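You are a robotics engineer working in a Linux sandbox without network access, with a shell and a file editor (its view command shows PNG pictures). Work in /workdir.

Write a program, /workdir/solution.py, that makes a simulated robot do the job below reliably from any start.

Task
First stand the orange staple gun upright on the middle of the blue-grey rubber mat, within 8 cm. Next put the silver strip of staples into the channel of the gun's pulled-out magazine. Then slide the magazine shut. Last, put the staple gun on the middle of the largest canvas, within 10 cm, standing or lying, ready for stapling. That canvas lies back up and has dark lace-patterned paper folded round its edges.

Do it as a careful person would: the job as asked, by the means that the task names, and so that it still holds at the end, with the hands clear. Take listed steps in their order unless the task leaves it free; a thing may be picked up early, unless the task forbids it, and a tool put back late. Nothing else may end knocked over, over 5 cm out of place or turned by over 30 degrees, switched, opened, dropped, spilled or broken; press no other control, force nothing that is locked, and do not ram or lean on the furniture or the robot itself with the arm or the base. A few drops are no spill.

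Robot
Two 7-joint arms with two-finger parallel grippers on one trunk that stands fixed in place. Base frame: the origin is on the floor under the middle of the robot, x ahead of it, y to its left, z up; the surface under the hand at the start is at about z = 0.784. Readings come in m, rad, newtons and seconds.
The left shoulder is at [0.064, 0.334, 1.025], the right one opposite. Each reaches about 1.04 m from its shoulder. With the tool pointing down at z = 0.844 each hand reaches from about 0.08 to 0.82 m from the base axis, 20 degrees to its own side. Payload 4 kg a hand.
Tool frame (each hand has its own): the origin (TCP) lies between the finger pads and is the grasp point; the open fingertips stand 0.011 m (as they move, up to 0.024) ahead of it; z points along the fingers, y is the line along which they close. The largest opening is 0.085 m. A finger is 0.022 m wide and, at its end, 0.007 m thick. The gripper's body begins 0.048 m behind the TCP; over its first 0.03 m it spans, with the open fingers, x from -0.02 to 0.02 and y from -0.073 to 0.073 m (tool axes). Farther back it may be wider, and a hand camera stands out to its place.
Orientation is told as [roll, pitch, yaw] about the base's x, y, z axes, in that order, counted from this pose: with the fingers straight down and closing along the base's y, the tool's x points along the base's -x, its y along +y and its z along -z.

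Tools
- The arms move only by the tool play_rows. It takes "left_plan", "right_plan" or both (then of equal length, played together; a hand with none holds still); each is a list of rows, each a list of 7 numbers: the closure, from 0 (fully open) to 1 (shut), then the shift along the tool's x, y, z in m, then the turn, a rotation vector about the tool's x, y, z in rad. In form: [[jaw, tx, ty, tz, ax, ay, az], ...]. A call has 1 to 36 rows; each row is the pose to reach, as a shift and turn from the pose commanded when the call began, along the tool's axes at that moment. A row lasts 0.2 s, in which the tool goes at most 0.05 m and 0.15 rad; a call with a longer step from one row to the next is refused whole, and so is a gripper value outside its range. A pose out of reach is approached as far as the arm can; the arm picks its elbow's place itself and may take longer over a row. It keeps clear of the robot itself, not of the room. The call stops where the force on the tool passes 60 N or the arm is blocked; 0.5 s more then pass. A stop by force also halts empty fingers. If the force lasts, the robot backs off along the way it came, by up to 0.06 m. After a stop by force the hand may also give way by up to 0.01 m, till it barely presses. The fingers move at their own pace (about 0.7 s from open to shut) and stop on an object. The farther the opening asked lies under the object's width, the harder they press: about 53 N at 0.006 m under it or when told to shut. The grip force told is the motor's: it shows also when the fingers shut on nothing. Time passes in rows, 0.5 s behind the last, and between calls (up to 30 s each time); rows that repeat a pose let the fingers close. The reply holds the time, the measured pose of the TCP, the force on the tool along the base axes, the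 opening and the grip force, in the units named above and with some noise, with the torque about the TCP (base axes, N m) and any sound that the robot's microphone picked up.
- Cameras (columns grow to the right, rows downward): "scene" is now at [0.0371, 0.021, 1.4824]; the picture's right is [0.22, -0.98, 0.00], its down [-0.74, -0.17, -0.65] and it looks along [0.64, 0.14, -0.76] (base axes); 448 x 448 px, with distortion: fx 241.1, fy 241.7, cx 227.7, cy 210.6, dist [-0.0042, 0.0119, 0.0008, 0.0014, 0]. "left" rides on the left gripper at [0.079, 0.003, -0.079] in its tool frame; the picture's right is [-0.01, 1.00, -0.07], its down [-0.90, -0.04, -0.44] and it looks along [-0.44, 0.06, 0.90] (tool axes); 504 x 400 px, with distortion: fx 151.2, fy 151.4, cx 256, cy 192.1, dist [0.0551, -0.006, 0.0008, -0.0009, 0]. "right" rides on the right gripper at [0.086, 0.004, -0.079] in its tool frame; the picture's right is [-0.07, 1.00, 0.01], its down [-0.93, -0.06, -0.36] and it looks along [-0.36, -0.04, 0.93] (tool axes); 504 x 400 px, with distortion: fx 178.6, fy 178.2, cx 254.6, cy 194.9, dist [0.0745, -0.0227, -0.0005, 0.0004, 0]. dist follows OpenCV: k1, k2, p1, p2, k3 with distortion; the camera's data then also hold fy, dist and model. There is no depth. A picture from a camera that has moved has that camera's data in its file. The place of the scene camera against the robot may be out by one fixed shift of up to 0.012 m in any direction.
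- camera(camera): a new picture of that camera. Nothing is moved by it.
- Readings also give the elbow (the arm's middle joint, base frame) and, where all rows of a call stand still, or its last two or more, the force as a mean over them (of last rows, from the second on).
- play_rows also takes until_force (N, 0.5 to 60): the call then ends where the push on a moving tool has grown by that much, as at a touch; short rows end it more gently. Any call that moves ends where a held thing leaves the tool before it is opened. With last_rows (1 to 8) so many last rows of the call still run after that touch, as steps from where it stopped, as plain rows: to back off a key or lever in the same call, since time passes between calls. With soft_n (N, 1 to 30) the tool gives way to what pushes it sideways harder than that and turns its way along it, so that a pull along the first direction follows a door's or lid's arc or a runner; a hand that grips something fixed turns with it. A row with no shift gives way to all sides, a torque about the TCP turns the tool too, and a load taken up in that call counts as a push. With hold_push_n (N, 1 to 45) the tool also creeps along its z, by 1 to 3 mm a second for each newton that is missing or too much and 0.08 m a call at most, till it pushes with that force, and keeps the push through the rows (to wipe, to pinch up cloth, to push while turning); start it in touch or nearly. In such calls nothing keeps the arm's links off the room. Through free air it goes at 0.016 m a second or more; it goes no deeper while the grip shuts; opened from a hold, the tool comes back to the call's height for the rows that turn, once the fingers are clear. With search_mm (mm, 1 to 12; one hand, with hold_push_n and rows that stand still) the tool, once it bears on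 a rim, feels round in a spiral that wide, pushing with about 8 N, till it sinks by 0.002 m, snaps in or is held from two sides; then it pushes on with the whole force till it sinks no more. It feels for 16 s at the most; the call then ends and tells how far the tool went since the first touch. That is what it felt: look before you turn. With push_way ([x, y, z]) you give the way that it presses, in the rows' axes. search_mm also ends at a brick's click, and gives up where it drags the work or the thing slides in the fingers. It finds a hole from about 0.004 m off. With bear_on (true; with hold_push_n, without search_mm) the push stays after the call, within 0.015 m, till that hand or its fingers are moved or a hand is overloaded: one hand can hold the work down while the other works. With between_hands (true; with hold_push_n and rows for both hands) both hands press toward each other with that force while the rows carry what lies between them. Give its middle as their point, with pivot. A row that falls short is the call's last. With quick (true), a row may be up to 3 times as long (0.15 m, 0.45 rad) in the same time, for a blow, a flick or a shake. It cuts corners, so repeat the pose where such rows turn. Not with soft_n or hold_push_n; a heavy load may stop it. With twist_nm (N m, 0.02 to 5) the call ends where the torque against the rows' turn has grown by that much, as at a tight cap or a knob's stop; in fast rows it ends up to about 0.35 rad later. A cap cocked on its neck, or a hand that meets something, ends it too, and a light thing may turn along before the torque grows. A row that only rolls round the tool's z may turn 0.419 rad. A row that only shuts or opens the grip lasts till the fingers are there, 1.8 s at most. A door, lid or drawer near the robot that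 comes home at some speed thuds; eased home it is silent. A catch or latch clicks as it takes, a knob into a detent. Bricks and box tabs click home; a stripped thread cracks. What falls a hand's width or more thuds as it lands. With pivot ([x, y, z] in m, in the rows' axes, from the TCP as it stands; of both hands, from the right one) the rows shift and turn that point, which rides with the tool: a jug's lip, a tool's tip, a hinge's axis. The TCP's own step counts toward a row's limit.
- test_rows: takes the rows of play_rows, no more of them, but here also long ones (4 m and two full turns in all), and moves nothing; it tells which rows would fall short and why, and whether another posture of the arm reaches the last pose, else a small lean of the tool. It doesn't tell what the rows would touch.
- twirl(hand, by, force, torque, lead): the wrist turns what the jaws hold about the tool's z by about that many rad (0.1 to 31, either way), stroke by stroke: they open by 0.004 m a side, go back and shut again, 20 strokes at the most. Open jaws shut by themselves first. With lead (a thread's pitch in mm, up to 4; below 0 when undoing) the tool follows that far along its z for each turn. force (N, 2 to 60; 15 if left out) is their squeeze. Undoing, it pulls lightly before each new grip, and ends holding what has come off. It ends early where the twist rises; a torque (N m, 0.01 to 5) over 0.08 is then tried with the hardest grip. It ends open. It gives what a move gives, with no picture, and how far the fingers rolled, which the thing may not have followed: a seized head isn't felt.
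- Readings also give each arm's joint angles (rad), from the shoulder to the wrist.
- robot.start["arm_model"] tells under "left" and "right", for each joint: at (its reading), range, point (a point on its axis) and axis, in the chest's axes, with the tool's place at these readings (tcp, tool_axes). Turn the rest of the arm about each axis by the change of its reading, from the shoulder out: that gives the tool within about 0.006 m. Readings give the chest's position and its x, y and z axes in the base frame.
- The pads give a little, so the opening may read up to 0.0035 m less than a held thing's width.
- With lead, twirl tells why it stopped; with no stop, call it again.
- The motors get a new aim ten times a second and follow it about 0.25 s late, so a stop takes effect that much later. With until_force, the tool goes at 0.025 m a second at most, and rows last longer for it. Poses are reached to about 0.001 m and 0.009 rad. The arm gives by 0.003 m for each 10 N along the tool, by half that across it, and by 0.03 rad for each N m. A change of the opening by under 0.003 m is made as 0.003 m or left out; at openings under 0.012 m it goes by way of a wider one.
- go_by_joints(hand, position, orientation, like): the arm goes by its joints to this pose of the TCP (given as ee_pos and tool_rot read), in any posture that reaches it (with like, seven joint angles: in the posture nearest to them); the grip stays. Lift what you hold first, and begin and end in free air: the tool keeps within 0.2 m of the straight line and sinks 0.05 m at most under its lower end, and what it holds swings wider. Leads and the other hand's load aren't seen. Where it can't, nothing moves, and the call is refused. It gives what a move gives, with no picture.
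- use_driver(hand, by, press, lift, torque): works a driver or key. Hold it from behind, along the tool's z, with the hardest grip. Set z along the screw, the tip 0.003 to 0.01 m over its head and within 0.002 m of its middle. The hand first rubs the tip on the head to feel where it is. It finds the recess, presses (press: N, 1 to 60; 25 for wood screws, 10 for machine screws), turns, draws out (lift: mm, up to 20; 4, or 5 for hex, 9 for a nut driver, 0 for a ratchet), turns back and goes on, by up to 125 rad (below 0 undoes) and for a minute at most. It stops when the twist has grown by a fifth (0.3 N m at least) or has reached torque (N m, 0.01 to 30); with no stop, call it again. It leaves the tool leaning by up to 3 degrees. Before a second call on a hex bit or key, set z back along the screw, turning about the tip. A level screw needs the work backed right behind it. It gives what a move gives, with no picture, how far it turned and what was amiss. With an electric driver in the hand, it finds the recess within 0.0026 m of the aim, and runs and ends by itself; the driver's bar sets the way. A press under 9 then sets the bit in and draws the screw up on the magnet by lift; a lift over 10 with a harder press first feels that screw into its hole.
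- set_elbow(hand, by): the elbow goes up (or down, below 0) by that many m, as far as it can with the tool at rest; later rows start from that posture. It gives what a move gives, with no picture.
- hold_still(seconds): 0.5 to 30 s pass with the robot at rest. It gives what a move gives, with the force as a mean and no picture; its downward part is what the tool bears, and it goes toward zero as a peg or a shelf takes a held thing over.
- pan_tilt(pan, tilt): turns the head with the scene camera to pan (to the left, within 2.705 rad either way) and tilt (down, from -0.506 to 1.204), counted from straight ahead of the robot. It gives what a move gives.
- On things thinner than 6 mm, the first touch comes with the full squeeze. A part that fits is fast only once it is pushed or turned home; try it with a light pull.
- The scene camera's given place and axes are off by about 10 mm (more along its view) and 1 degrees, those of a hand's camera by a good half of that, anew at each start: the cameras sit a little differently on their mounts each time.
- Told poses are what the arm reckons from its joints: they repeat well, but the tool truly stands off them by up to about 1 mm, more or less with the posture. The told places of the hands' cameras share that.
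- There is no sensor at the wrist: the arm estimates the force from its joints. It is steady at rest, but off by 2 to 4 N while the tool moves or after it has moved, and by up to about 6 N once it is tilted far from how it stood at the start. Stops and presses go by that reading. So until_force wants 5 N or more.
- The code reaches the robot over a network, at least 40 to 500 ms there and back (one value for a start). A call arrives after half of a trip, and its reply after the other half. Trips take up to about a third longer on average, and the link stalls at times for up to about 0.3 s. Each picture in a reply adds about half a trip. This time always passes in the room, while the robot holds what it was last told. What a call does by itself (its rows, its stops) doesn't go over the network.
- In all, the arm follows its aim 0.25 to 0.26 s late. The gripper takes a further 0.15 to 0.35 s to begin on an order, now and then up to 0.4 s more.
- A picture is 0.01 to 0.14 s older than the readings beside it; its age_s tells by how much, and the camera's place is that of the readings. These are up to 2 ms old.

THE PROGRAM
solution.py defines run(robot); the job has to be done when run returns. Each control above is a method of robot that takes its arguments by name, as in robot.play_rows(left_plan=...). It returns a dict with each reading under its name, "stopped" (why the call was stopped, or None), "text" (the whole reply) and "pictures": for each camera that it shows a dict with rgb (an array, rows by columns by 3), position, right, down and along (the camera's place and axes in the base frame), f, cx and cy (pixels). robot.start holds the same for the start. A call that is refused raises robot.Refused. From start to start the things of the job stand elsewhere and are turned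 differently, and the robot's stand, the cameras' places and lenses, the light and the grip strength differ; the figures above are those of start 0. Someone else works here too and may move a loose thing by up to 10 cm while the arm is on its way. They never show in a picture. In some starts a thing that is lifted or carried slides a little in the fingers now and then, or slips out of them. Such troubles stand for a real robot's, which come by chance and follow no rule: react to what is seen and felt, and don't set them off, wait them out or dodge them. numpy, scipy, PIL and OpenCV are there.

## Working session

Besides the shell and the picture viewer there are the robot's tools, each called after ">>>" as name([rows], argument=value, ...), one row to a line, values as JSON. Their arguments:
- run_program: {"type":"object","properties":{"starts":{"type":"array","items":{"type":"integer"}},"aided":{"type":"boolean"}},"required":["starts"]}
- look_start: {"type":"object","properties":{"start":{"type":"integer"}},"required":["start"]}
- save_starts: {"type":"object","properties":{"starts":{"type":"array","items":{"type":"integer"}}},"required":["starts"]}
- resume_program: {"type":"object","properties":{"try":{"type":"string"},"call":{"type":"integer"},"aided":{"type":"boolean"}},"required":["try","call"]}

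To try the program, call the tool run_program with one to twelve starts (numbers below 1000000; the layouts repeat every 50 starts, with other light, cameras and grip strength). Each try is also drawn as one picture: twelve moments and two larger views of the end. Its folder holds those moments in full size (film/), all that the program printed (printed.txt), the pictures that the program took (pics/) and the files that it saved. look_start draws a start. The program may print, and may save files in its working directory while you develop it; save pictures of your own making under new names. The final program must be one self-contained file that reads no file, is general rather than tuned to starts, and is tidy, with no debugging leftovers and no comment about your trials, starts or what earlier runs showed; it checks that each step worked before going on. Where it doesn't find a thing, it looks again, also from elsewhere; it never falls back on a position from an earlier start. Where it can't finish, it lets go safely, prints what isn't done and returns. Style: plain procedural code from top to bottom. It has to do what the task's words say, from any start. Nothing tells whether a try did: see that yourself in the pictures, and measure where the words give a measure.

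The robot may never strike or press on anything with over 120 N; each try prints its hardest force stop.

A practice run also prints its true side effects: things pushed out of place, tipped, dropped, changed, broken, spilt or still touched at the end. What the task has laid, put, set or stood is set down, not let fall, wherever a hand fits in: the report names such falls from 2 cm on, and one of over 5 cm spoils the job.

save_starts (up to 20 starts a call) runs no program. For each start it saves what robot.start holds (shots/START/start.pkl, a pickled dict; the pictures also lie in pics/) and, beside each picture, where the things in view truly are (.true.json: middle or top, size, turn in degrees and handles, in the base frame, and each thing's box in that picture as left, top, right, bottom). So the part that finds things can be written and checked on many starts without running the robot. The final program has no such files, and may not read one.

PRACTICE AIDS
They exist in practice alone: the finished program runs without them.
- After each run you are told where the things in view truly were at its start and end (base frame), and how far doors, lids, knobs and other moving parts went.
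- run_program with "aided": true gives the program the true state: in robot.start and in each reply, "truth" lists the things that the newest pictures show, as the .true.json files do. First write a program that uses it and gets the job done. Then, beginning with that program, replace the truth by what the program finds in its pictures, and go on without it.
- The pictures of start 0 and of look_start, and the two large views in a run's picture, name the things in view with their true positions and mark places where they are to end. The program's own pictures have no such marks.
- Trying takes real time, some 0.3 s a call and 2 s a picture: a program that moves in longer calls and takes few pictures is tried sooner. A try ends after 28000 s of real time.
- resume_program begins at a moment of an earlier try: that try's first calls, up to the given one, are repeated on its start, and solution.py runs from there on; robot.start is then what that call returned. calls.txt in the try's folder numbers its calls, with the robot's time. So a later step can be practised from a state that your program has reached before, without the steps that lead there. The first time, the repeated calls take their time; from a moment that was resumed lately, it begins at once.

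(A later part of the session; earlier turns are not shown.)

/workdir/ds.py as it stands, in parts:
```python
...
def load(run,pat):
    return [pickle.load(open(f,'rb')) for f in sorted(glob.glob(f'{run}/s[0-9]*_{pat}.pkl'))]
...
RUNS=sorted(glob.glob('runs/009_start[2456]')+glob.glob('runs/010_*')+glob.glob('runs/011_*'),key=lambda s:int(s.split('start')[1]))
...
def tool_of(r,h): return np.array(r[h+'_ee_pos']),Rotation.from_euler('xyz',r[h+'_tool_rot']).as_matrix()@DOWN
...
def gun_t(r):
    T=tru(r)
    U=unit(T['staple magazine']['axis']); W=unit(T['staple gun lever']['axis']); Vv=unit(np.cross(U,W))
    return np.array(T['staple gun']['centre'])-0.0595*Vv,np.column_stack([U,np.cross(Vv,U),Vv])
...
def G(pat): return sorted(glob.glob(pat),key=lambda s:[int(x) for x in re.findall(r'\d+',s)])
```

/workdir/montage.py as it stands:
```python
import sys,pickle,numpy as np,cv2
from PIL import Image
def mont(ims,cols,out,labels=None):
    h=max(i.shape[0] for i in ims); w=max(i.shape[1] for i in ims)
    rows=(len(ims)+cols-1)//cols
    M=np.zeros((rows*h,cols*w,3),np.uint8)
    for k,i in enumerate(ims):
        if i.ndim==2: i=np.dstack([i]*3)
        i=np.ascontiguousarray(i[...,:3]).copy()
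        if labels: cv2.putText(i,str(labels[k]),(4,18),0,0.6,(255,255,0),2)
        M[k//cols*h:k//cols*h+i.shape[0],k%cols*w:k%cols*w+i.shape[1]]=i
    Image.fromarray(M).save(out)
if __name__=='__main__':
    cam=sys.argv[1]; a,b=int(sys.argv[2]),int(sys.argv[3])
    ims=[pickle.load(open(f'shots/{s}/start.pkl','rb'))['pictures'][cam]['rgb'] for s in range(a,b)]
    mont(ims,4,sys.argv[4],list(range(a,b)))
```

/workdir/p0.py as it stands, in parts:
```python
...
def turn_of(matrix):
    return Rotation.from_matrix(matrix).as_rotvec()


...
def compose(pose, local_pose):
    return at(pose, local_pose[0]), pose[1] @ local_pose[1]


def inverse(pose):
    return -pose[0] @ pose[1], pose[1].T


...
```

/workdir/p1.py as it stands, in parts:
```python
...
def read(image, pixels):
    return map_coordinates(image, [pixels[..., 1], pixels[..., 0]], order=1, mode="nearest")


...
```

```bash
cd /workdir && cat > t30.py <<'EOF'
exec(open('/workdir/ds.py').read())
import sys
for run in (G(sys.argv[1]) if len(sys.argv)>1 else RUNS+G('runs/01[26]_*')+G('runs/020_*')):
    out=[];F=0;last=None
    for f in G(run+'/s[0-9]*.pkl'):
        r=pickle.load(open(f,'rb'))
        if 'truth' not in r or not(0.02<r['right_opening']<0.032 and r['right_finger_force']>10): continue
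        try: g=gun_t(r)
        except KeyError: continue
        gr=compose(inverse(g),tool_of(r,'right')); F=r['right_finger_force']
        if gr[0][0]<-0.028 : s='H%.0f,%.0f/%.0f'%(gr[0][0]*1000,gr[0][2]*1000,np.degrees(np.arcsin(-gr[1][2,2])))
        else: s='h%.0f,%.0f/%.0f'%(gr[0][0]*1000,gr[0][1]*1000,np.degrees(np.arcsin(-gr[1][2,2])))
        if last is None or norm(last[0]-gr[0])>0.0025 or norm(turn_of(last[1].T@gr[1]))>0.04: out.append(s); last=gr
        else: out[-1]+='.'
    print(run[5:],'F%.0f'%F,' '.join(out))
EOF
python3 t30.py; grep -B8 "lost its hold" runs/020_start14/printed.txt | cut -c1-200; grep -A12 "lost its hold" runs/020_start14/printed.txt | grep pic | cut -c1-200
```

```text
010_start1 F80 h8,13/0 H-68,64/22..............
009_start2 F91 h8,13/0
010_start3 F78 h7,26/3 H-68,65/22..............
009_start4 F96 h14,17/1
009_start5 F20 h9,12/1
009_start6 F24 h7,15/1
010_start7 F89 h8,13/0 H-68,65/22..............
010_start8 F77 h13,13/0 H-68,65/22........... H-68,67/19..
010_start9 F42 h9,13/1 H-68,65/22..............
010_start10 F34 h8,13/1 H-68,65/22..............
011_start11 F26 h8,13/0
011_start12 F21 h9,13/0 H-67,65/22..............
011_start13 F25 h8,13/1 H-69,65/22........... H-73,60/7..
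011_start14 F23 h5,13/1 H-68,65/22........... H-69,62/13..
011_start15 F66 h8,14/0 H-68,64/22..............
011_start16 F32 h8,14/0 H-68,65/22..............
011_start17 F23 h8,11/1 H-68,65/22................
011_start18 F83 h9,14/-0 H-68,65/22..............
011_start19 F64 h8,14/0 H-67,65/22..............
011_start20 F50 h9,13/-0 H-69,66/22........... H-69,67/12..
011_start21 F84 h9,12/-0 H-68,64/22........... H-70,67/22. H-70,65/22
011_start22 F78 h8,13/1 H-68,64/22..............
012_start0 F53 h9,16/2... H-69,65/22.... H-67,62/22...... H-69,65/22...................... H-67,62/21.... H-69,65/22.................................................... H-68,63/20..... H-69,66/22........................................
012_start2 F90 h8,18/-0... H-71,66/22......
016_start0 F53 h9,18/1... H-70,65/22....
016_start3 F78 h9,16/-0.. h13,17/-0. H-69,66/22....
016_start5 F20 h6,18/2 h8,18/1... H-73,60/6... H-69,65/21....
016_start10 F34 h8,16/-1... H-70,67/22......
020_start5 F20 h8,20/2 h6,20/3.. H-74,63/9.. H-67,54/-20...
020_start14 F23 h7,18/2... H-71,65/13........
020_start15 F66 h8,15/-2... H-69,64/22.....
020_start22 F78 h8,17/0... H-70,65/22....
020_start29 F83 h7,19/-2... H-70,66/22.. H-69,66/17..
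020_start33 F25 h7,17/1... H-69,65/22....
   99 play_r L t168 [0.4781, 0.1639, 0.8127] F[1.4, -0.8, -1.3] o0.0275/0 q[ 0.5   0.64  0.18  1.82 -0.17  0.7  -1.34] el1.36   
   100 play_r L t169 [0.4781, 0.1639, 0.8127] F[1.5, -0.9, -1.3] o0.0275/0 q[ 0.5   0.64  0.18  1.82 -0.17  0.7  -1.34] el1.36   
   101 play_r L t170 [0.4786, 0.1637, 0.8128] F[1.2, -0.4, -1.9] o0.0275/0 q[ 0.5   0.64  0.19  1.82 -0.17  0.7  -1.35] el1.36   
   102 play_r L t171 [0.4786, 0.1637, 0.813] F[1.3, -0.6, -1.5] o0.0116/23 q[ 0.5   0.64  0.19  1.82 -0.17  0.7  -1.35] el1.36   
> do_job/take_strip None 4.3s
   103 play_r L t172 [0.4785, 0.1633, 0.8515] F[0.3, -0.4, -1.4] o0.0112/23 q[ 0.52  0.57  0.2   1.78 -0.15  0.81 -1.36] el1.38   
   104 play_r L t173 [0.4783, 0.1975, 0.8513] F[0.6, -1.2, 1.7] o0.0112/23 q[ 0.44  0.54  0.2   1.83 -0.16  0.78 -1.28] el1.38   
   105 play_r L t174 [0.4189, 0.1977, 0.8515] F[2.3, -0.9, 1.0] o0.0000/18 q[ 0.58  0.45  0.3   2.02 -0.2   0.7  -1.59] el1.40  stopped in row 3 (left hand): the held thing left the tool; the comman 
Setback while loading the strip: the left hand lost its hold
   112 pic right TRUE ([ 0.39   -0.044   0.7905] rpy[ 0.   0.  89.4]) strip [0.46, 0.192, 0.789] -179.0/180 silic [0.349, -0.02, 0.788] -177.0/0 large [0.903, -0.057, 0.793] 84.0/0
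```

```bash
cd /workdir && ls && cat build.sh && wc -l p?.py && cat p3.py
```

```text
F.npy
build.sh
cal.pkl
dbg.py
ds.py
e1.py
e2.py
ed.py
lg.sh
mc.py
mk.py
montage.py
mp.py
old
p0.py
p1.py
p2.py
p3.py
pics
runs
shots
sm.sh
solution.py
start0
t1.py
t10.py
t11.py
t12.py
t13.py
t14.py
t15.py
t16.py
t17.py
t18.py
t19.py
t2.py
t20.py
t21.py
t22.py
t23.py
t24.py
t3.py
t30.py
t4.py
t5.py
t6.py
t7.py
t8.py
t9.py
tr.py
v
vis0.py
x1.py
x2.py
x3.py
x4.py
x5.py
x6.py
x7.py
xkin.py
xlib.py
#!/bin/bash
cd /workdir; cat p0.py p1.py p2.py p3.py "$@" > solution.py; python3 -c "import solution" && wc -l solution.py
  201 p0.py
  141 p1.py
  156 p2.py
  613 p3.py
 1111 total


# ---------------------------------------------------------------- moving and looking
# rig holds the robot, its newest readings, and all that has been found out so far.
# A posture is (position, axes, joint angles).

FINGERTIP = 0.024
LOADED_REACH = 0.92
SHOULDER = np.array([0.064, -0.334, 1.025])
HOME = {"left": ([0.33, 0.52, 1.02], axes(-Z, X), [0.6, 0.07, 0.0, 1.88, 0.0, 1.2, 0.6]),
        "right": ([0.42, -0.34, 1.02], axes(-Z, X), [0.0, 0.16, 0.0, 1.77, 0.0, 1.21, 0.0])}
OUT_OF_SIDE_GRIP = [([0.7, -0.2, 1.1], axes(X, [0, -0.91, 0.42]), [0.39, 0.55, 0.02, 2.15, -0.4, -1.15, -0.98]),
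                    ([0.65, -0.34, 1.08], axes([1, 0, -1], [1, -1, 1]), [-0.07, 0.21, -0.05, 1.81, 0.0, 0.33, -0.56])]
ELBOW_OUT = ([0.5, -0.36, 1.05], axes(-Z, Y), [-0.8, 0.65, -1.34, 1.43, 0.63, 1.55, 1.07])
BEFORE_NOSE_JOINTS = [-0.8, 1.35, -1.45, 2.0, 1.0, 0.52, 0.6]


class Setback(Exception):
    """A step didn't work out."""


def require(condition, complaint):
    if not condition:
        raise Setback(complaint)


def hand(rig, side):
    tool = Rotation.from_euler("xyz", rig.now[side + "_tool_rot"]).as_matrix() @ DOWN
    return np.array(rig.now[side + "_ee_pos"]), tool


def play(rig, side, shift=0 * Z, spin=0 * Z, step=0.04, **stop):
    """Shifts and turns a hand along the base's axes. Returns why it was stopped, or None."""
    count = min(36, 1 + int(max(norm(shift) / step, norm(spin) / 0.13)))
    whole = (np.array([shift, spin]) @ hand(rig, side)[1]).ravel()
    rows = [[rig.jaw[side]] + (whole * k / count).tolist() for k in range(1, count + 1)]
    rig.now = rig.robot.play_rows(**{side + "_plan": rows}, **stop)
    if rig.trail[side] and (rig.now[side + "_opening"] < 0.004 or "left the tool" in str(rig.now["stopped"])):
        rig.trail[side] = []
        raise Setback(f"the {side} hand lost its hold")
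    return rig.now["stopped"]


def move(rig, side, position, tool, step=0.04, slack=0.012):
    """Goes straight to a pose through free air, rolling the way round that the wrist allows."""
    here, now = hand(rig, side)
    spin = turn_of(tool @ now.T)
    roll = spin @ now[:, 2]
    if abs(roll) > max(0.5, 0.9 * norm(spin)) and abs(rig.now[side + "_joint angles"][6] + roll) > np.pi + 0.1:
        spin *= 1 - 2 * np.pi / norm(spin)
    if rig.trail[side]:
        rig.trail[side].append((here, now))
    require(not play(rig, side, position - here, spin, step), f"the {side} hand ran into something")
    here, now = hand(rig, side)
    require(max(norm(position - here), 0.15 * norm(turn_of(tool @ now.T))) < slack, f"the {side} hand fell short")


def settle(rig, side, position, tool):
    """Goes to a pose as exactly as the arm can. Part of each miss is chance, so only part is made up for."""
    move(rig, side, position, tool, step=0.01)
    for _ in range(4):
        here, now = hand(rig, side)
        if norm(position - here) < 0.0004 and norm(turn_of(tool @ now.T)) < 0.008:
            break
        play(rig, side, 0.6 * (position - here), 0.6 * turn_of(tool @ now.T))


def touch(rig, side, shift, force, step):
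    """Moves by shift until something is in the way, and returns whether it was. A touch has to be felt twice."""
    goal = hand(rig, side)[0] + shift
    left_to_go = np.inf
    for _ in range(8):
        if not play(rig, side, goal - hand(rig, side)[0], step=step, until_force=force):
            return False
        before, left_to_go = left_to_go, (goal - hand(rig, side)[0]) @ unit(shift)
        if before - left_to_go < 0.0012:
            break
    return True


def rise(rig, side):
    """Lifts a hand above all that stands on the table."""
    lack = rig.table + 0.21 - hand(rig, side)[0][2]
    if lack > 0.005:
        play(rig, side, lack * Z)


def travel(rig, side, position, tool):
    """Goes up, across and down to a pose."""
    rise(rig, side)
    move(rig, side, position + max(0.0, rig.table + 0.21 - position[2]) * Z, tool)
    move(rig, side, position, tool)


def by_joints(rig, side, position, tool, joints):
    angles = Rotation.from_matrix(tool @ DOWN).as_euler("xyz")
    rig.now = rig.robot.go_by_joints(hand=side, position=np.array(position).tolist(), orientation=angles.tolist(),
                                     like=joints)
    require(not rig.now["stopped"], f"the {side} arm ran into something")


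def go_home(rig, side):
    rise(rig, side)
    position, tool = hand(rig, side)
    if side == "right" and tool[2, 2] > -0.6 and tool[2, 0] < 0.7:
        move(rig, side, np.array([min(position[0], 0.7), max(position[1], -0.02), rig.table + 0.28]), tool, slack=1)
        for posture in OUT_OF_SIDE_GRIP:
            by_joints(rig, side, *posture)
    elif side == "right" and tool[2, 2] > -0.6:
        by_joints(rig, side, *ELBOW_OUT)
    if norm(position - HOME[side][0]) > 0.005:
        by_joints(rig, side, *HOME[side])


def set_jaws(rig, side, closure):
    rig.jaw[side], rig.trail[side] = closure, []
    play(rig, side)


def grasp(rig, side):
    """Shuts the jaws and returns the width that they hold. From here on the hand's trail is kept."""
    set_jaws(rig, side, 1.0)
    require(rig.now[side + "_opening"] > 0.004, f"the {side} hand shut on nothing")
    rig.trail[side] = [hand(rig, side)]
    return rig.now[side + "_opening"]


def open_by(rig, side, spare):
    set_jaws(rig, side, max(0.0, 1 - (rig.now[side + "_opening"] + spare) / 0.085))


def release(rig, side, spare):
    """Opens the jaws by so much, and draws the hand straight back."""
    open_by(rig, side, spare)
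    play(rig, side, -0.06 * hand(rig, side)[1][:, 2], step=0.015)


def let_go(rig, side):
    """Takes what a hand holds back the way it came, sets it down, and takes the hand out of the way."""
    if rig.trail[side]:
        for pose in rig.trail[side][:0:-1]:
            move(rig, side, *pose, step=0.02, slack=1)
        touch(rig, side, -0.08 * Z, 7, 0.003)
    if hand(rig, side)[0][2] < rig.table + 0.17:
        release(rig, side, 0.009 if side == "left" else max(0.0, 0.046 - rig.now["right_opening"]))
    go_home(rig, side)


def picture(rig, side):
    rig.now = rig.robot.hold_still(seconds=0.5)
    view = corrected(make_view(rig.robot.camera(camera=side)["pictures"][side]), rig.error[side])
    view["free"] = past_gripper(view, *hand(rig, side), rig.now[side + "_opening"])
    mark_orange(view)
    return view


def look_at(rig, side, spot, distance, facing, tilt):
    """A hand's picture of a spot on the table, from a distance, facing and tilted by so many degrees."""
    ahead, tilt = heading(np.radians(facing)), np.radians(tilt)
    tool = axes(np.sin(tilt) * ahead - np.cos(tilt) * Z, ahead)
    rig.jaw[side] = 0.0
    move(rig, side, flat(spot) + rig.table * Z - tool @ [0.08 - 0.14 * distance, 0, distance - 0.08], tool, slack=1)
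    return picture(rig, side)


# ---------------------------------------------------------------- finding the things

SURVEY = {"left": [((0.45, 0.12), 0.32, -80, 15), ((0.42, 0.30), 0.20, -80, 0), ((0.36, 0.25), 0.25, 0, -15),
                   ((0.58, 0.25), 0.28, 0, 30), ((0.45, 0.20), 0.20, 90, -10), ((0.42, 0.36), 0.28, 90, 20)],
          "right": [((0.52, -0.14), 0.30, 80, 20), ((0.61, -0.23), 0.30, 0, 30), ((0.47, -0.31), 0.20, 0, -15),
                    ((0.49, -0.17), 0.20, -60, -10), ((0.49, -0.23), 0.28, -80, 12)]}


def survey(rig):
    """Looks over the table with each hand, which also tells how its camera sits and how high the table is."""
    for side in HOME:
        by_joints(rig, side, *HOME[side])
    views, heights = [], []
    for side, looks in SURVEY.items():
        taken = [look_at(rig, side, *look) for look in looks]
        error, height, agreeing = calibrate(taken, rig.table)
        require(agreeing > 40, f"the {side} camera shows too little of the table")
        rig.error[side] = rig.error[side] + error
        views += [corrected(view, error) for view in taken]
        heights.append(height)
        go_home(rig, side)
    rig.table, rig.views = np.mean(heights), views


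def in_reach(spot):
    return np.clip(spot, [0.35, -0.5, 0], [1.0, 0.3, 2])


def find_gun(rig):
    """Looks for the gun where it was last seen, then all over the table. Returns the view that shows it."""
    last_seen = [at(rig.gun, GUN_MIDDLE)] if rig.gun else []
    looks = [(0.0, 0, 12), (-0.15, 70, 20), (0.0, -35, 30)]
    if rig.gun and stands(rig.gun):
        looks = looks[1:] + looks[:1]
    for spot in last_seen + [(0.5, -0.25, 0), (0.5, 0.1, 0), (0.8, 0.0, 0)]:
        for ahead, facing, tilt in looks:
            view = look_at(rig, "right", in_reach(spot) + ahead * X, 0.38, facing, tilt if spot[0] < 0.68 else 35)
            gun, match = search_gun(view, rig.table)
            if match > 0.74:
                rig.gun = gun
                return view
            if match > 0.55:
                spot = at(gun, GUN_MIDDLE)
    raise Setback("the staple gun can't be found")


def find_flat_thing(rig, thing, x, views=()):
    """(middle, angle) of the mat or the canvas: from the views at hand, else from looks across the table at x."""
    for y, facing in product((0.0, -0.25, 0.25), (15, -25)):
        spot = np.array([x, y, rig.table + thing.height])
        if not views:
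            spot = find_rectangle([look_at(rig, "right", spot, 0.42, facing, 35)], thing, spot, 0.3)[0]
            views = [look_at(rig, "right", in_reach(spot), 0.38, facing, 35)]
        middle, angle, score = find_rectangle(views, thing, spot, 0.3)
        if score > thing.least:
            return middle, angle
        views = ()
    raise Setback(f"the {thing.name} can't be found")


def follow(view, thing, place):
    """The place of the mat or the canvas, renewed if the view shows that it has been moved."""
    there, nearby = (find_rectangle([view], thing, place[0], reach) for reach in (0.01, 0.13))
    return nearby[:2] if nearby[2] > max(thing.least, there[2] + 0.15) else place


def likely_strips(rig, views, centre, half):
    found = find_strips(views, flat(centre) + (rig.table + STRIP_HEIGHT) * Z, half, 3)
    return [(middle, heading(angle)) for middle, angle, score in found if score > 0.45]


# ---------------------------------------------------------------- carrying the gun
# A grip is the pose of the right tool in the gun's own axes.

HEAD_GRIP = np.array([-0.068, 0.0, 0.065]), axes([0.927, 0, -0.375], Z)


def upright(origin, angle):
    return origin, axes(Z, heading(angle))


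def gap(points, gun, start, end):
    """Least level distance from points to a stretch of the gun's length."""
    local = within((gun[0], axes(Z, gun[1][:, 0])), np.reshape(points, (-1, 3)))
    return np.hypot(local[:, 0] - np.clip(local[:, 0], start, end), local[:, 1]).min(initial=1.0)


def room_at_strip(gun, middle, way):
    """How far the left hand stays from the standing gun as it takes the strip with its camera toward way."""
    side = np.cross(Z, way)
    body = middle + np.array([0.035 * side, -0.035 * side, -0.01 * way, 0.085 * way])
    tips = middle + np.array([0.025 * way, -0.025 * way, 0.015 * side, -0.015 * side])
    return min(gap(body, gun, -0.09, 0.09) - 0.05, gap(tips, gun, 0.0, 0.2) - 0.022)


def place_on_mat(rig):
    """A pose near the mat's middle, magazine to the left, that both arms reach and that leaves room round it."""
    middle, angle = rig.mat
    clutter = find_clutter(rig.views, middle + 0.1 * Y)
    clutter = clutter[norm(within(rig.gun, clutter) - [0.06, 0, 0.04], axis=1) > 0.19]

    def worth(gun):
        strips = [max(room_at_strip(gun, spot, way), room_at_strip(gun, spot, -way)) for spot, way in rig.strips[:1]]
        room = min(strips + [0.03]) + min(0.03, gap(clutter, gun, -0.1, 0.24) - 0.02)
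        cramp = max(0, 0.067 - at(gun, [0, 0.323, 0])[0]) + max(0, 0.32 - norm(at(gun, [-0.4, 0, 0.19]) - SHOULDER))
        return 3 * room - 2 * cramp - 0.5 * norm(at(gun, [0.015, 0, 0]) - middle) - 0.06 * abs(gun[1][0, 0])

    offsets = [d for d in level_grid(0 * Z, 0.05, 0.01).reshape(-1, 3)
               if norm(d) < 0.051 and abs(d @ heading(angle + np.pi / 2)) < 0.045]
    return max((upright(middle + d, a) for d, a in product(offsets, np.radians(range(70, 101, 5)))), key=worth)


def place_on_canvas(rig, grip):
    """A pose on the canvas's middle, turned toward a diagonal so that the gun fits inside the frame."""
    middle, angle = rig.canvas
    outward = azimuth(middle - SHOULDER)
    facing = max(outward + np.radians(range(-20, 21, 5)),
                 key=lambda a: min(0.9, abs(np.sin(2 * (a - angle)))) - 0.5 * abs(a - outward))
    origin, frame = upright(flat(middle) + rig.table * Z, facing - azimuth(grip[1][:, 2]))
    too_far = max(0.0, norm(flat(at((origin, frame), grip[0]) - SHOULDER)) - LOADED_REACH)
    return origin - too_far * heading(outward), frame


def come_up_to_gun(rig, grip, short):
    """Brings the right hand just short of a grip, and makes sure that the gun is still there."""
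    for _ in range(3):
        position, tool = compose(rig.gun, grip)
        move(rig, "right", position - short * tool[:, 2], tool)
        rig.gun, match = fit_resting_gun(picture(rig, "right"), rig.gun)
        require(match > 0.75, "the gun is no longer where it was seen")
        if norm(at(rig.gun, grip[0]) - position) < 0.004:
            break


def grip_gun(rig, grip):
    blocked = touch(rig, "right", at(rig.gun, grip[0]) - hand(rig, "right")[0], 10, 0.005)
    require(not blocked or norm(at(rig.gun, grip[0]) - hand(rig, "right")[0]) < 0.004, "the fingers met something")
    require(0.022 < grasp(rig, "right") < 0.032, "the fingers didn't get round the gun")
    rig.grip = grip


def held_gun(rig):
    return compose(hand(rig, "right"), inverse(rig.grip))


def check_grip(rig, camera):
    """Looks how the gun sits in the fingers now. Returns whether it has stayed put."""
    leeway = [0.008, 0.008, 0.003, 0.15, 0.08, 0.15] if camera == "right" else [0.005, 0.002, 0.005, 0.01, 0.3, 0.01]
    view = picture(rig, camera)
    before = held_gun(rig)
    gun, match = fit_gun(view, before, leeway, at(rig.grip, [0, 0, 0.005]))
    if match < 0.6:
        return True
    rig.grip = compose(inverse(gun), hand(rig, "right"))
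    return norm(gun[0] - before[0]) < 0.007 and norm(turn_of(gun[1] @ before[1].T)) < 0.07


def carry_to(rig, spot, height, frame, camera):
    """Brings the held gun to a height over a spot. Returns whether it has stayed put in the fingers."""
    move(rig, "right", *compose((flat(spot) + (rig.table + height) * Z, frame), rig.grip), step=0.025)
    return check_grip(rig, camera)


def lower_gun(rig, place):
    require(touch(rig, "right", (place[0][2] - 0.015 - held_gun(rig)[0][2]) * Z, 7, 0.003), "nothing bears the gun")
    rig.gun = held_gun(rig)


def leave_gun(rig, spare):
    release(rig, "right", spare)
    rig.gun, match = fit_resting_gun(picture(rig, "right"), rig.gun)
    require(match > 0.7, "the gun didn't stay standing")
    for side in HOME:
        go_home(rig, side)


def handle_grip(gun):
    """The grip on the handle from whichever side lies up."""
    side = np.sign(gun[1][2, 1])
    return np.array([0.008, side * 0.013, 0.09]), axes(-side * Y, side * np.array([-0.906, 0, 0.423]))


def open_round_handle(rig, grip):
    """Opens the fingers while they go back to where they first took the handle; farther up they catch on the lever."""
    rear, stages = rig.gun[1][:, 0], np.linspace(0.65, 0.46, 6)
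    for _ in range(4):
        back = rig.gun[1] @ ((grip[0] - within(rig.gun, hand(rig, "right")[0])) * [1, 0, 1])
        if abs(back @ rear) < 0.006:
            return set_jaws(rig, "right", stages[-1])
        for closure in stages:
            rig.jaw["right"], rig.trail["right"] = min(closure, rig.jaw["right"]), []
            play(rig, "right", back / len(stages))
        dragged = rig.gun[0] + flat(back) / 2, rig.gun[1]
        rig.gun, _ = fit_gun(picture(rig, "right"), dragged, [0.01, 0.003, 0.002, 0.02, 0.02, 0.03])
    raise Setback("a finger is caught under the lever")


def stand_up_by_handle(rig, place):
    """Takes the lying gun by its handle, rolls it upright and stands it at a place."""
    grip, frame = handle_grip(rig.gun), axes(Z, np.sign(rig.gun[1][2, 1]) * Y)
    rig.jaw["right"] = 0.48
    come_up_to_gun(rig, grip, 0.045)
    grip_gun(rig, grip)
    play(rig, "right", 0.04 * Z, step=0.02)
    check_grip(rig, "right")
    for stage in (((0.505, -0.19), 0.04, turn(np.pi / 4 * Y) @ frame),
                  ((0.563, max(-0.11, place[0][1] - 0.11)), 0.045, frame), (place[0], 0.045, place[1])):
        for _ in range(3):
            if carry_to(rig, *stage, "right"):
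                break
    lower_gun(rig, place)
    open_round_handle(rig, grip)
    leave_gun(rig, 0.0)


def level_elbow(rig):
    """Keeps the right elbow at shoulder height: clear of the table, and with the wrist bent."""
    lack = SHOULDER[2] - rig.now["right_elbow"][2]
    if abs(lack) > 0.04:
        rig.now = rig.robot.set_elbow(hand="right", by=lack)


def come_up_to_head(rig):
    require(unit(flat(rig.gun[0] - SHOULDER)) @ rig.gun[1][:, 0] > 0, "the gun's head is turned away")
    position, tool = compose(rig.gun, HEAD_GRIP)
    by_joints(rig, "right", *ELBOW_OUT)
    by_joints(rig, "right", position - 0.12 * tool[:, 2] + 0.05 * Z, tool, BEFORE_NOSE_JOINTS)
    rig.jaw["right"] = 0.2
    come_up_to_gun(rig, HEAD_GRIP, 0.07)


def watch(rig, goal):
    """Poses the left hand so that its camera sees the gun from the side all the way to a goal."""
    eye = np.array([np.clip(goal[0] - 0.22, 0.4, 0.68), max(rig.gun[0][1], goal[1]) + 0.3, rig.table + 0.36])
    tool = axes(unit(0.6 * goal + 0.4 * rig.gun[0] + 0.08 * Z - eye) + 0.08 * Z, Z)
    rig.jaw["left"] = 0.0
    move(rig, "left", eye - tool @ [0.08, 0, -0.08], tool, slack=1)


def carry_by_head(rig, place):
    """Takes the standing gun by its head and stands it at a place. Its tail, which sinks if it slides, is kept high."""
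    watch(rig, place[0])
    come_up_to_head(rig)
    grip_gun(rig, HEAD_GRIP)
    origin, frame = rig.gun
    swing = turn_of(place[1] @ frame.T)[2]
    for share, height, dip in ((0, 0.058, 0.185), (0.35, 0.058, 0.185), (0.7, 0.058, 0.185), (1, 0.058, 0.185),
                               (1, 0.03, None)):
        spot, level = upright(origin + share * (place[0] - origin), azimuth(frame[:, 0]) + share * swing)
        for _ in range(3):
            level_dip = np.arcsin(-rig.grip[1][2, 2])
            droop = (dip or max(level_dip, 0.05)) - level_dip
            clear = height + (0.08 * max(0.0, droop + 0.15) if dip else 0.1 * droop)
            stayed = carry_to(rig, spot, clear, level @ turn(droop * Y), "left")
            if dip:
                level_elbow(rig)
            if stayed:
                break
    lower_gun(rig, place)
    leave_gun(rig, 0.03)


# ---------------------------------------------------------------- handling the strip

STRIP_HEIGHT = 0.008
STRIP_JUTS = 0.004
OVER_CHANNEL = 0.152


def look_into_channel(rig):
    """Measures the standing gun from behind. Returns whether the strip lies in the channel."""
    rig.jaw["left"] = 0.0
    travel(rig, "left", at(rig.gun, [0.21, 0, 0.2]), axes(-Z, rig.gun[1][:, 0]))
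    gun, match = fit_gun(picture(rig, "left"), rig.gun, [0.02, 0.02, 0.001, 0.005, 0.005, 0.05])
    require(match > 0.65, "the gun is no longer where it stood")
    gun = upright(flat(gun[0]) + rig.mat[0][2] * Z, azimuth(gun[1][:, 0]))
    move(rig, "left", at(gun, [0.165, 0, 0.08]), axes(-Z, gun[1][:, 0]))
    view = picture(rig, "left")
    rig.gun, score = centre_on_channel(view, gun, 0.014, 0.06)
    require(score > 1.4, "the open channel doesn't show")
    return speckle_in_channel(view, rig.gun) > 0.008


def hover_over_strip(rig, middle, way):
    """Closes in on a strip. Returns its middle and direction as seen from just above, or None."""
    def worth(d):
        room = min(room_at_strip(rig.gun, middle + k * rig.gun[1][:, 0], d) for k in (0, 0.05, 0.1, 0.2))
        return min(room, 0.03) + 0.005 * d @ heading(1.0)

    way = max((way, -way), key=worth)
    require(room_at_strip(rig.gun, middle, way) > -0.005, "the strip lies too close to the gun")
    rig.jaw["left"] = 0.68
    travel(rig, "left", middle + 0.1 * Z - 0.01 * way, axes(-Z, way))
    for height in (0.04, None):
        middle, angle, score = find_strips([picture(rig, "left")], middle, 0.02)[0]
        if score < 0.48 or abs(heading(angle) @ way) < 0.9:
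            return None
        way = heading(angle) * np.sign(heading(angle) @ way)
        if height:
            move(rig, "left", middle + height * Z, axes(-Z, way))
    return middle, way


def find_strip(rig):
    """Ends just above the strip. Where it isn't found, the hand looks round its last place, then farther."""
    for half in (0.0, 0.16, 0.35):
        if half:
            centre = rig.strips[0][0] if rig.strips and half < 0.2 else at(rig.gun, [0.2, -0.05, 0])
            rise(rig, "left")
            looks = [(centre + (half - 0.16) * heading(np.radians(a)) / 2, 0.33, a, 10) for a in (90, 10, -70)]
            rig.strips = likely_strips(rig, [look_at(rig, "left", *look) for look in looks], centre, half)
        for guess in rig.strips:
            strip = hover_over_strip(rig, *guess)
            if strip:
                rig.strips = [strip]
                return strip
    raise Setback("the strip of staples can't be found")


def take_strip(rig):
    """Takes the strip by its sides, so that its lower half juts out below the fingertips."""
    middle, way = find_strip(rig)
    tool = axes(-Z, way)
    settle(rig, "left", middle + 0.005 * way + (FINGERTIP + 0.01) * Z, tool)
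    require(touch(rig, "left", -0.03 * Z, 6, 0.002), "the table isn't felt under the strip")
    position = hand(rig, "left")[0]
    if abs(position[2] - FINGERTIP - rig.table) < 0.003:
        rig.gun = flat(rig.gun[0]) + (position[2] - FINGERTIP + 0.006) * Z, rig.gun[1]
    settle(rig, "left", position + STRIP_JUTS * Z, tool)
    require(0.0098 < grasp(rig, "left") < 0.0135, "the fingers don't hold the strip by its sides")


def seat_strip(rig):
    """Brings the strip in from behind the magazine, lines it up by sight and lets go once it is in the channel."""
    position, tool = hand(rig, "left")
    play(rig, "left", (rig.table + 0.067 - position[2]) * Z, step=0.015)
    u, w, height = within(rig.gun, hand(rig, "left")[0])
    if u < 0.23:
        move(rig, "left", at(rig.gun, [0.24, np.clip(w, -0.12, 0.12), height]), tool, step=0.03)
    tool = axes(-Z, rig.gun[1][:, 0])
    move(rig, "left", at(rig.gun, [0.24, 0, height]), tool, step=0.03)
    for aside in (0.0, 0.0, 0.001, -0.001):
        move(rig, "left", at(rig.gun, [OVER_CHANNEL, 0, height]), tool, step=0.02)
        view = picture(rig, "left")
        outline = at(hand(rig, "left"), list(product((-0.04, 0.03), (-0.0065, 0.0065), (0.02, 0.028))))
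        cv2.fillConvexPoly(view["free"], cv2.convexHull(np.round(project(view, outline)).astype(np.int32)), 0)
        rig.gun, score = centre_on_channel(view, rig.gun, 0.005, 0.0)
        require(score > 1.1, "the channel doesn't show under the strip")
        seat = at(rig.gun, [OVER_CHANNEL, aside, WALL_TOP + FINGERTIP + 0.0005])
        settle(rig, "left", seat + (STRIP_JUTS + 0.002) * Z, tool)
        touch(rig, "left", (seat[2] - hand(rig, "left")[0][2]) * Z, 7, 0.001)
        if hand(rig, "left")[0][2] < seat[2] + 0.0012:
            return release(rig, "left", 0.009)
    raise Setback("the strip doesn't sink into the channel")


# ---------------------------------------------------------------- the job

def stand_gun_on_mat(rig):
    for _ in range(3):
        rig.mat = follow(find_gun(rig), MAT, rig.mat)
        if not stands(rig.gun):
            require(rig.gun[1][2, 1] > 0, "the gun can't be stood up with its magazine toward the left hand")
            stand_up_by_handle(rig, place_on_mat(rig))
        elif norm(flat(rig.gun[0] - rig.mat[0])) > 0.07 or rig.gun[1][1, 0] < 0.85:
            carry_by_head(rig, place_on_mat(rig))
        else:
            return go_home(rig, "right")
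    raise Setback("the gun doesn't stand on the middle of the mat")


def load_strip(rig):
    if not look_into_channel(rig):
        take_strip(rig)
        seat_strip(rig)
        require(look_into_channel(rig), "the strip doesn't lie flat in the channel")


def shut_magazine(rig):
    """The right hand holds the gun's head while the left fingertips push the magazine's cap home."""
    gun, rear = rig.gun, rig.gun[1][:, 0]
    come_up_to_head(rig)
    tool = axes(-0.927 * Z - 0.375 * rear, rear)
    edge = tool @ [-0.011, 0, FINGERTIP]
    rig.jaw["left"] = 1.0
    move(rig, "left", at(gun, [0.215, 0, 0.05]) - edge, tool)
    move(rig, "left", at(gun, [0.215, 0, 0.014]) - edge, tool, step=0.015)
    grip_gun(rig, HEAD_GRIP)
    for end, force in ((0.108, 15), (0.103, 25), (0.095, 45)):
        play(rig, "left", (end - within(gun, hand(rig, "left")[0] + edge)[0]) * rear, step=0.005, until_force=force)
        rig.shut = "click" in rig.now["text"]
        if rig.shut:
            break
    play(rig, "left", 0.06 * rear, step=0.02)
    release(rig, "right", 0.03)
    require(rig.shut, "the magazine didn't click shut")
    for side in HOME:
        go_home(rig, side)


def put_gun_on_canvas(rig):
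    rig.canvas = find_flat_thing(rig, CANVAS, 0.83)
    for _ in range(4):
        rig.canvas = follow(find_gun(rig), CANVAS, rig.canvas)
        if norm(flat(at(rig.gun, GUN_MIDDLE) - rig.canvas[0])) < 0.08:
            return go_home(rig, "right")
        if stands(rig.gun):
            carry_by_head(rig, place_on_canvas(rig, HEAD_GRIP))
        elif rig.gun[1][2, 1] > 0:
            stand_up_by_handle(rig, place_on_mat(rig))
        else:
            stand_up_by_handle(rig, place_on_canvas(rig, handle_grip(rig.gun)))
    raise Setback("the gun isn't on the middle of the canvas")


def do_job(rig):
    if not rig.views:
        survey(rig)
        rig.strips = likely_strips(rig, rig.views, np.array([0.5, 0.25, 0]), 0.32)
    if not rig.mat:
        rig.mat = find_flat_thing(rig, MAT, 0.47, rig.views)
    if not rig.shut:
        rig.done = 0
        stand_gun_on_mat(rig)
        rig.done = 1
        load_strip(rig)
        rig.done = 2
        shut_magazine(rig)
    rig.done = 3
    put_gun_on_canvas(rig)


def run(robot):
    rig = SimpleNamespace(robot=robot, now=robot.start, table=0.784, jaw={"left": 0.0, "right": 0.0},
                          trail={"left": [], "right": []}, error=dict.fromkeys(HOME, np.zeros(6)),
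                          views=[], strips=[], mat=None, canvas=None, gun=None, grip=None, shut=False, done=0)
    steps = ["standing the gun on the mat", "loading the strip", "shutting the magazine", "putting the gun on the canvas"]
    for _ in range(8):
        try:
            return do_job(rig)
        except (Setback, robot.Refused) as why:
            print(f"Setback while {steps[rig.done]}: {why}")
        for side in ("left", "right", "left", "right"):
            try:
                let_go(rig, side)
            except (Setback, robot.Refused) as why:
                print(f"While taking the {side} hand away: {why}")
    print("Not done: " + ", ".join(steps[rig.done:]))
```

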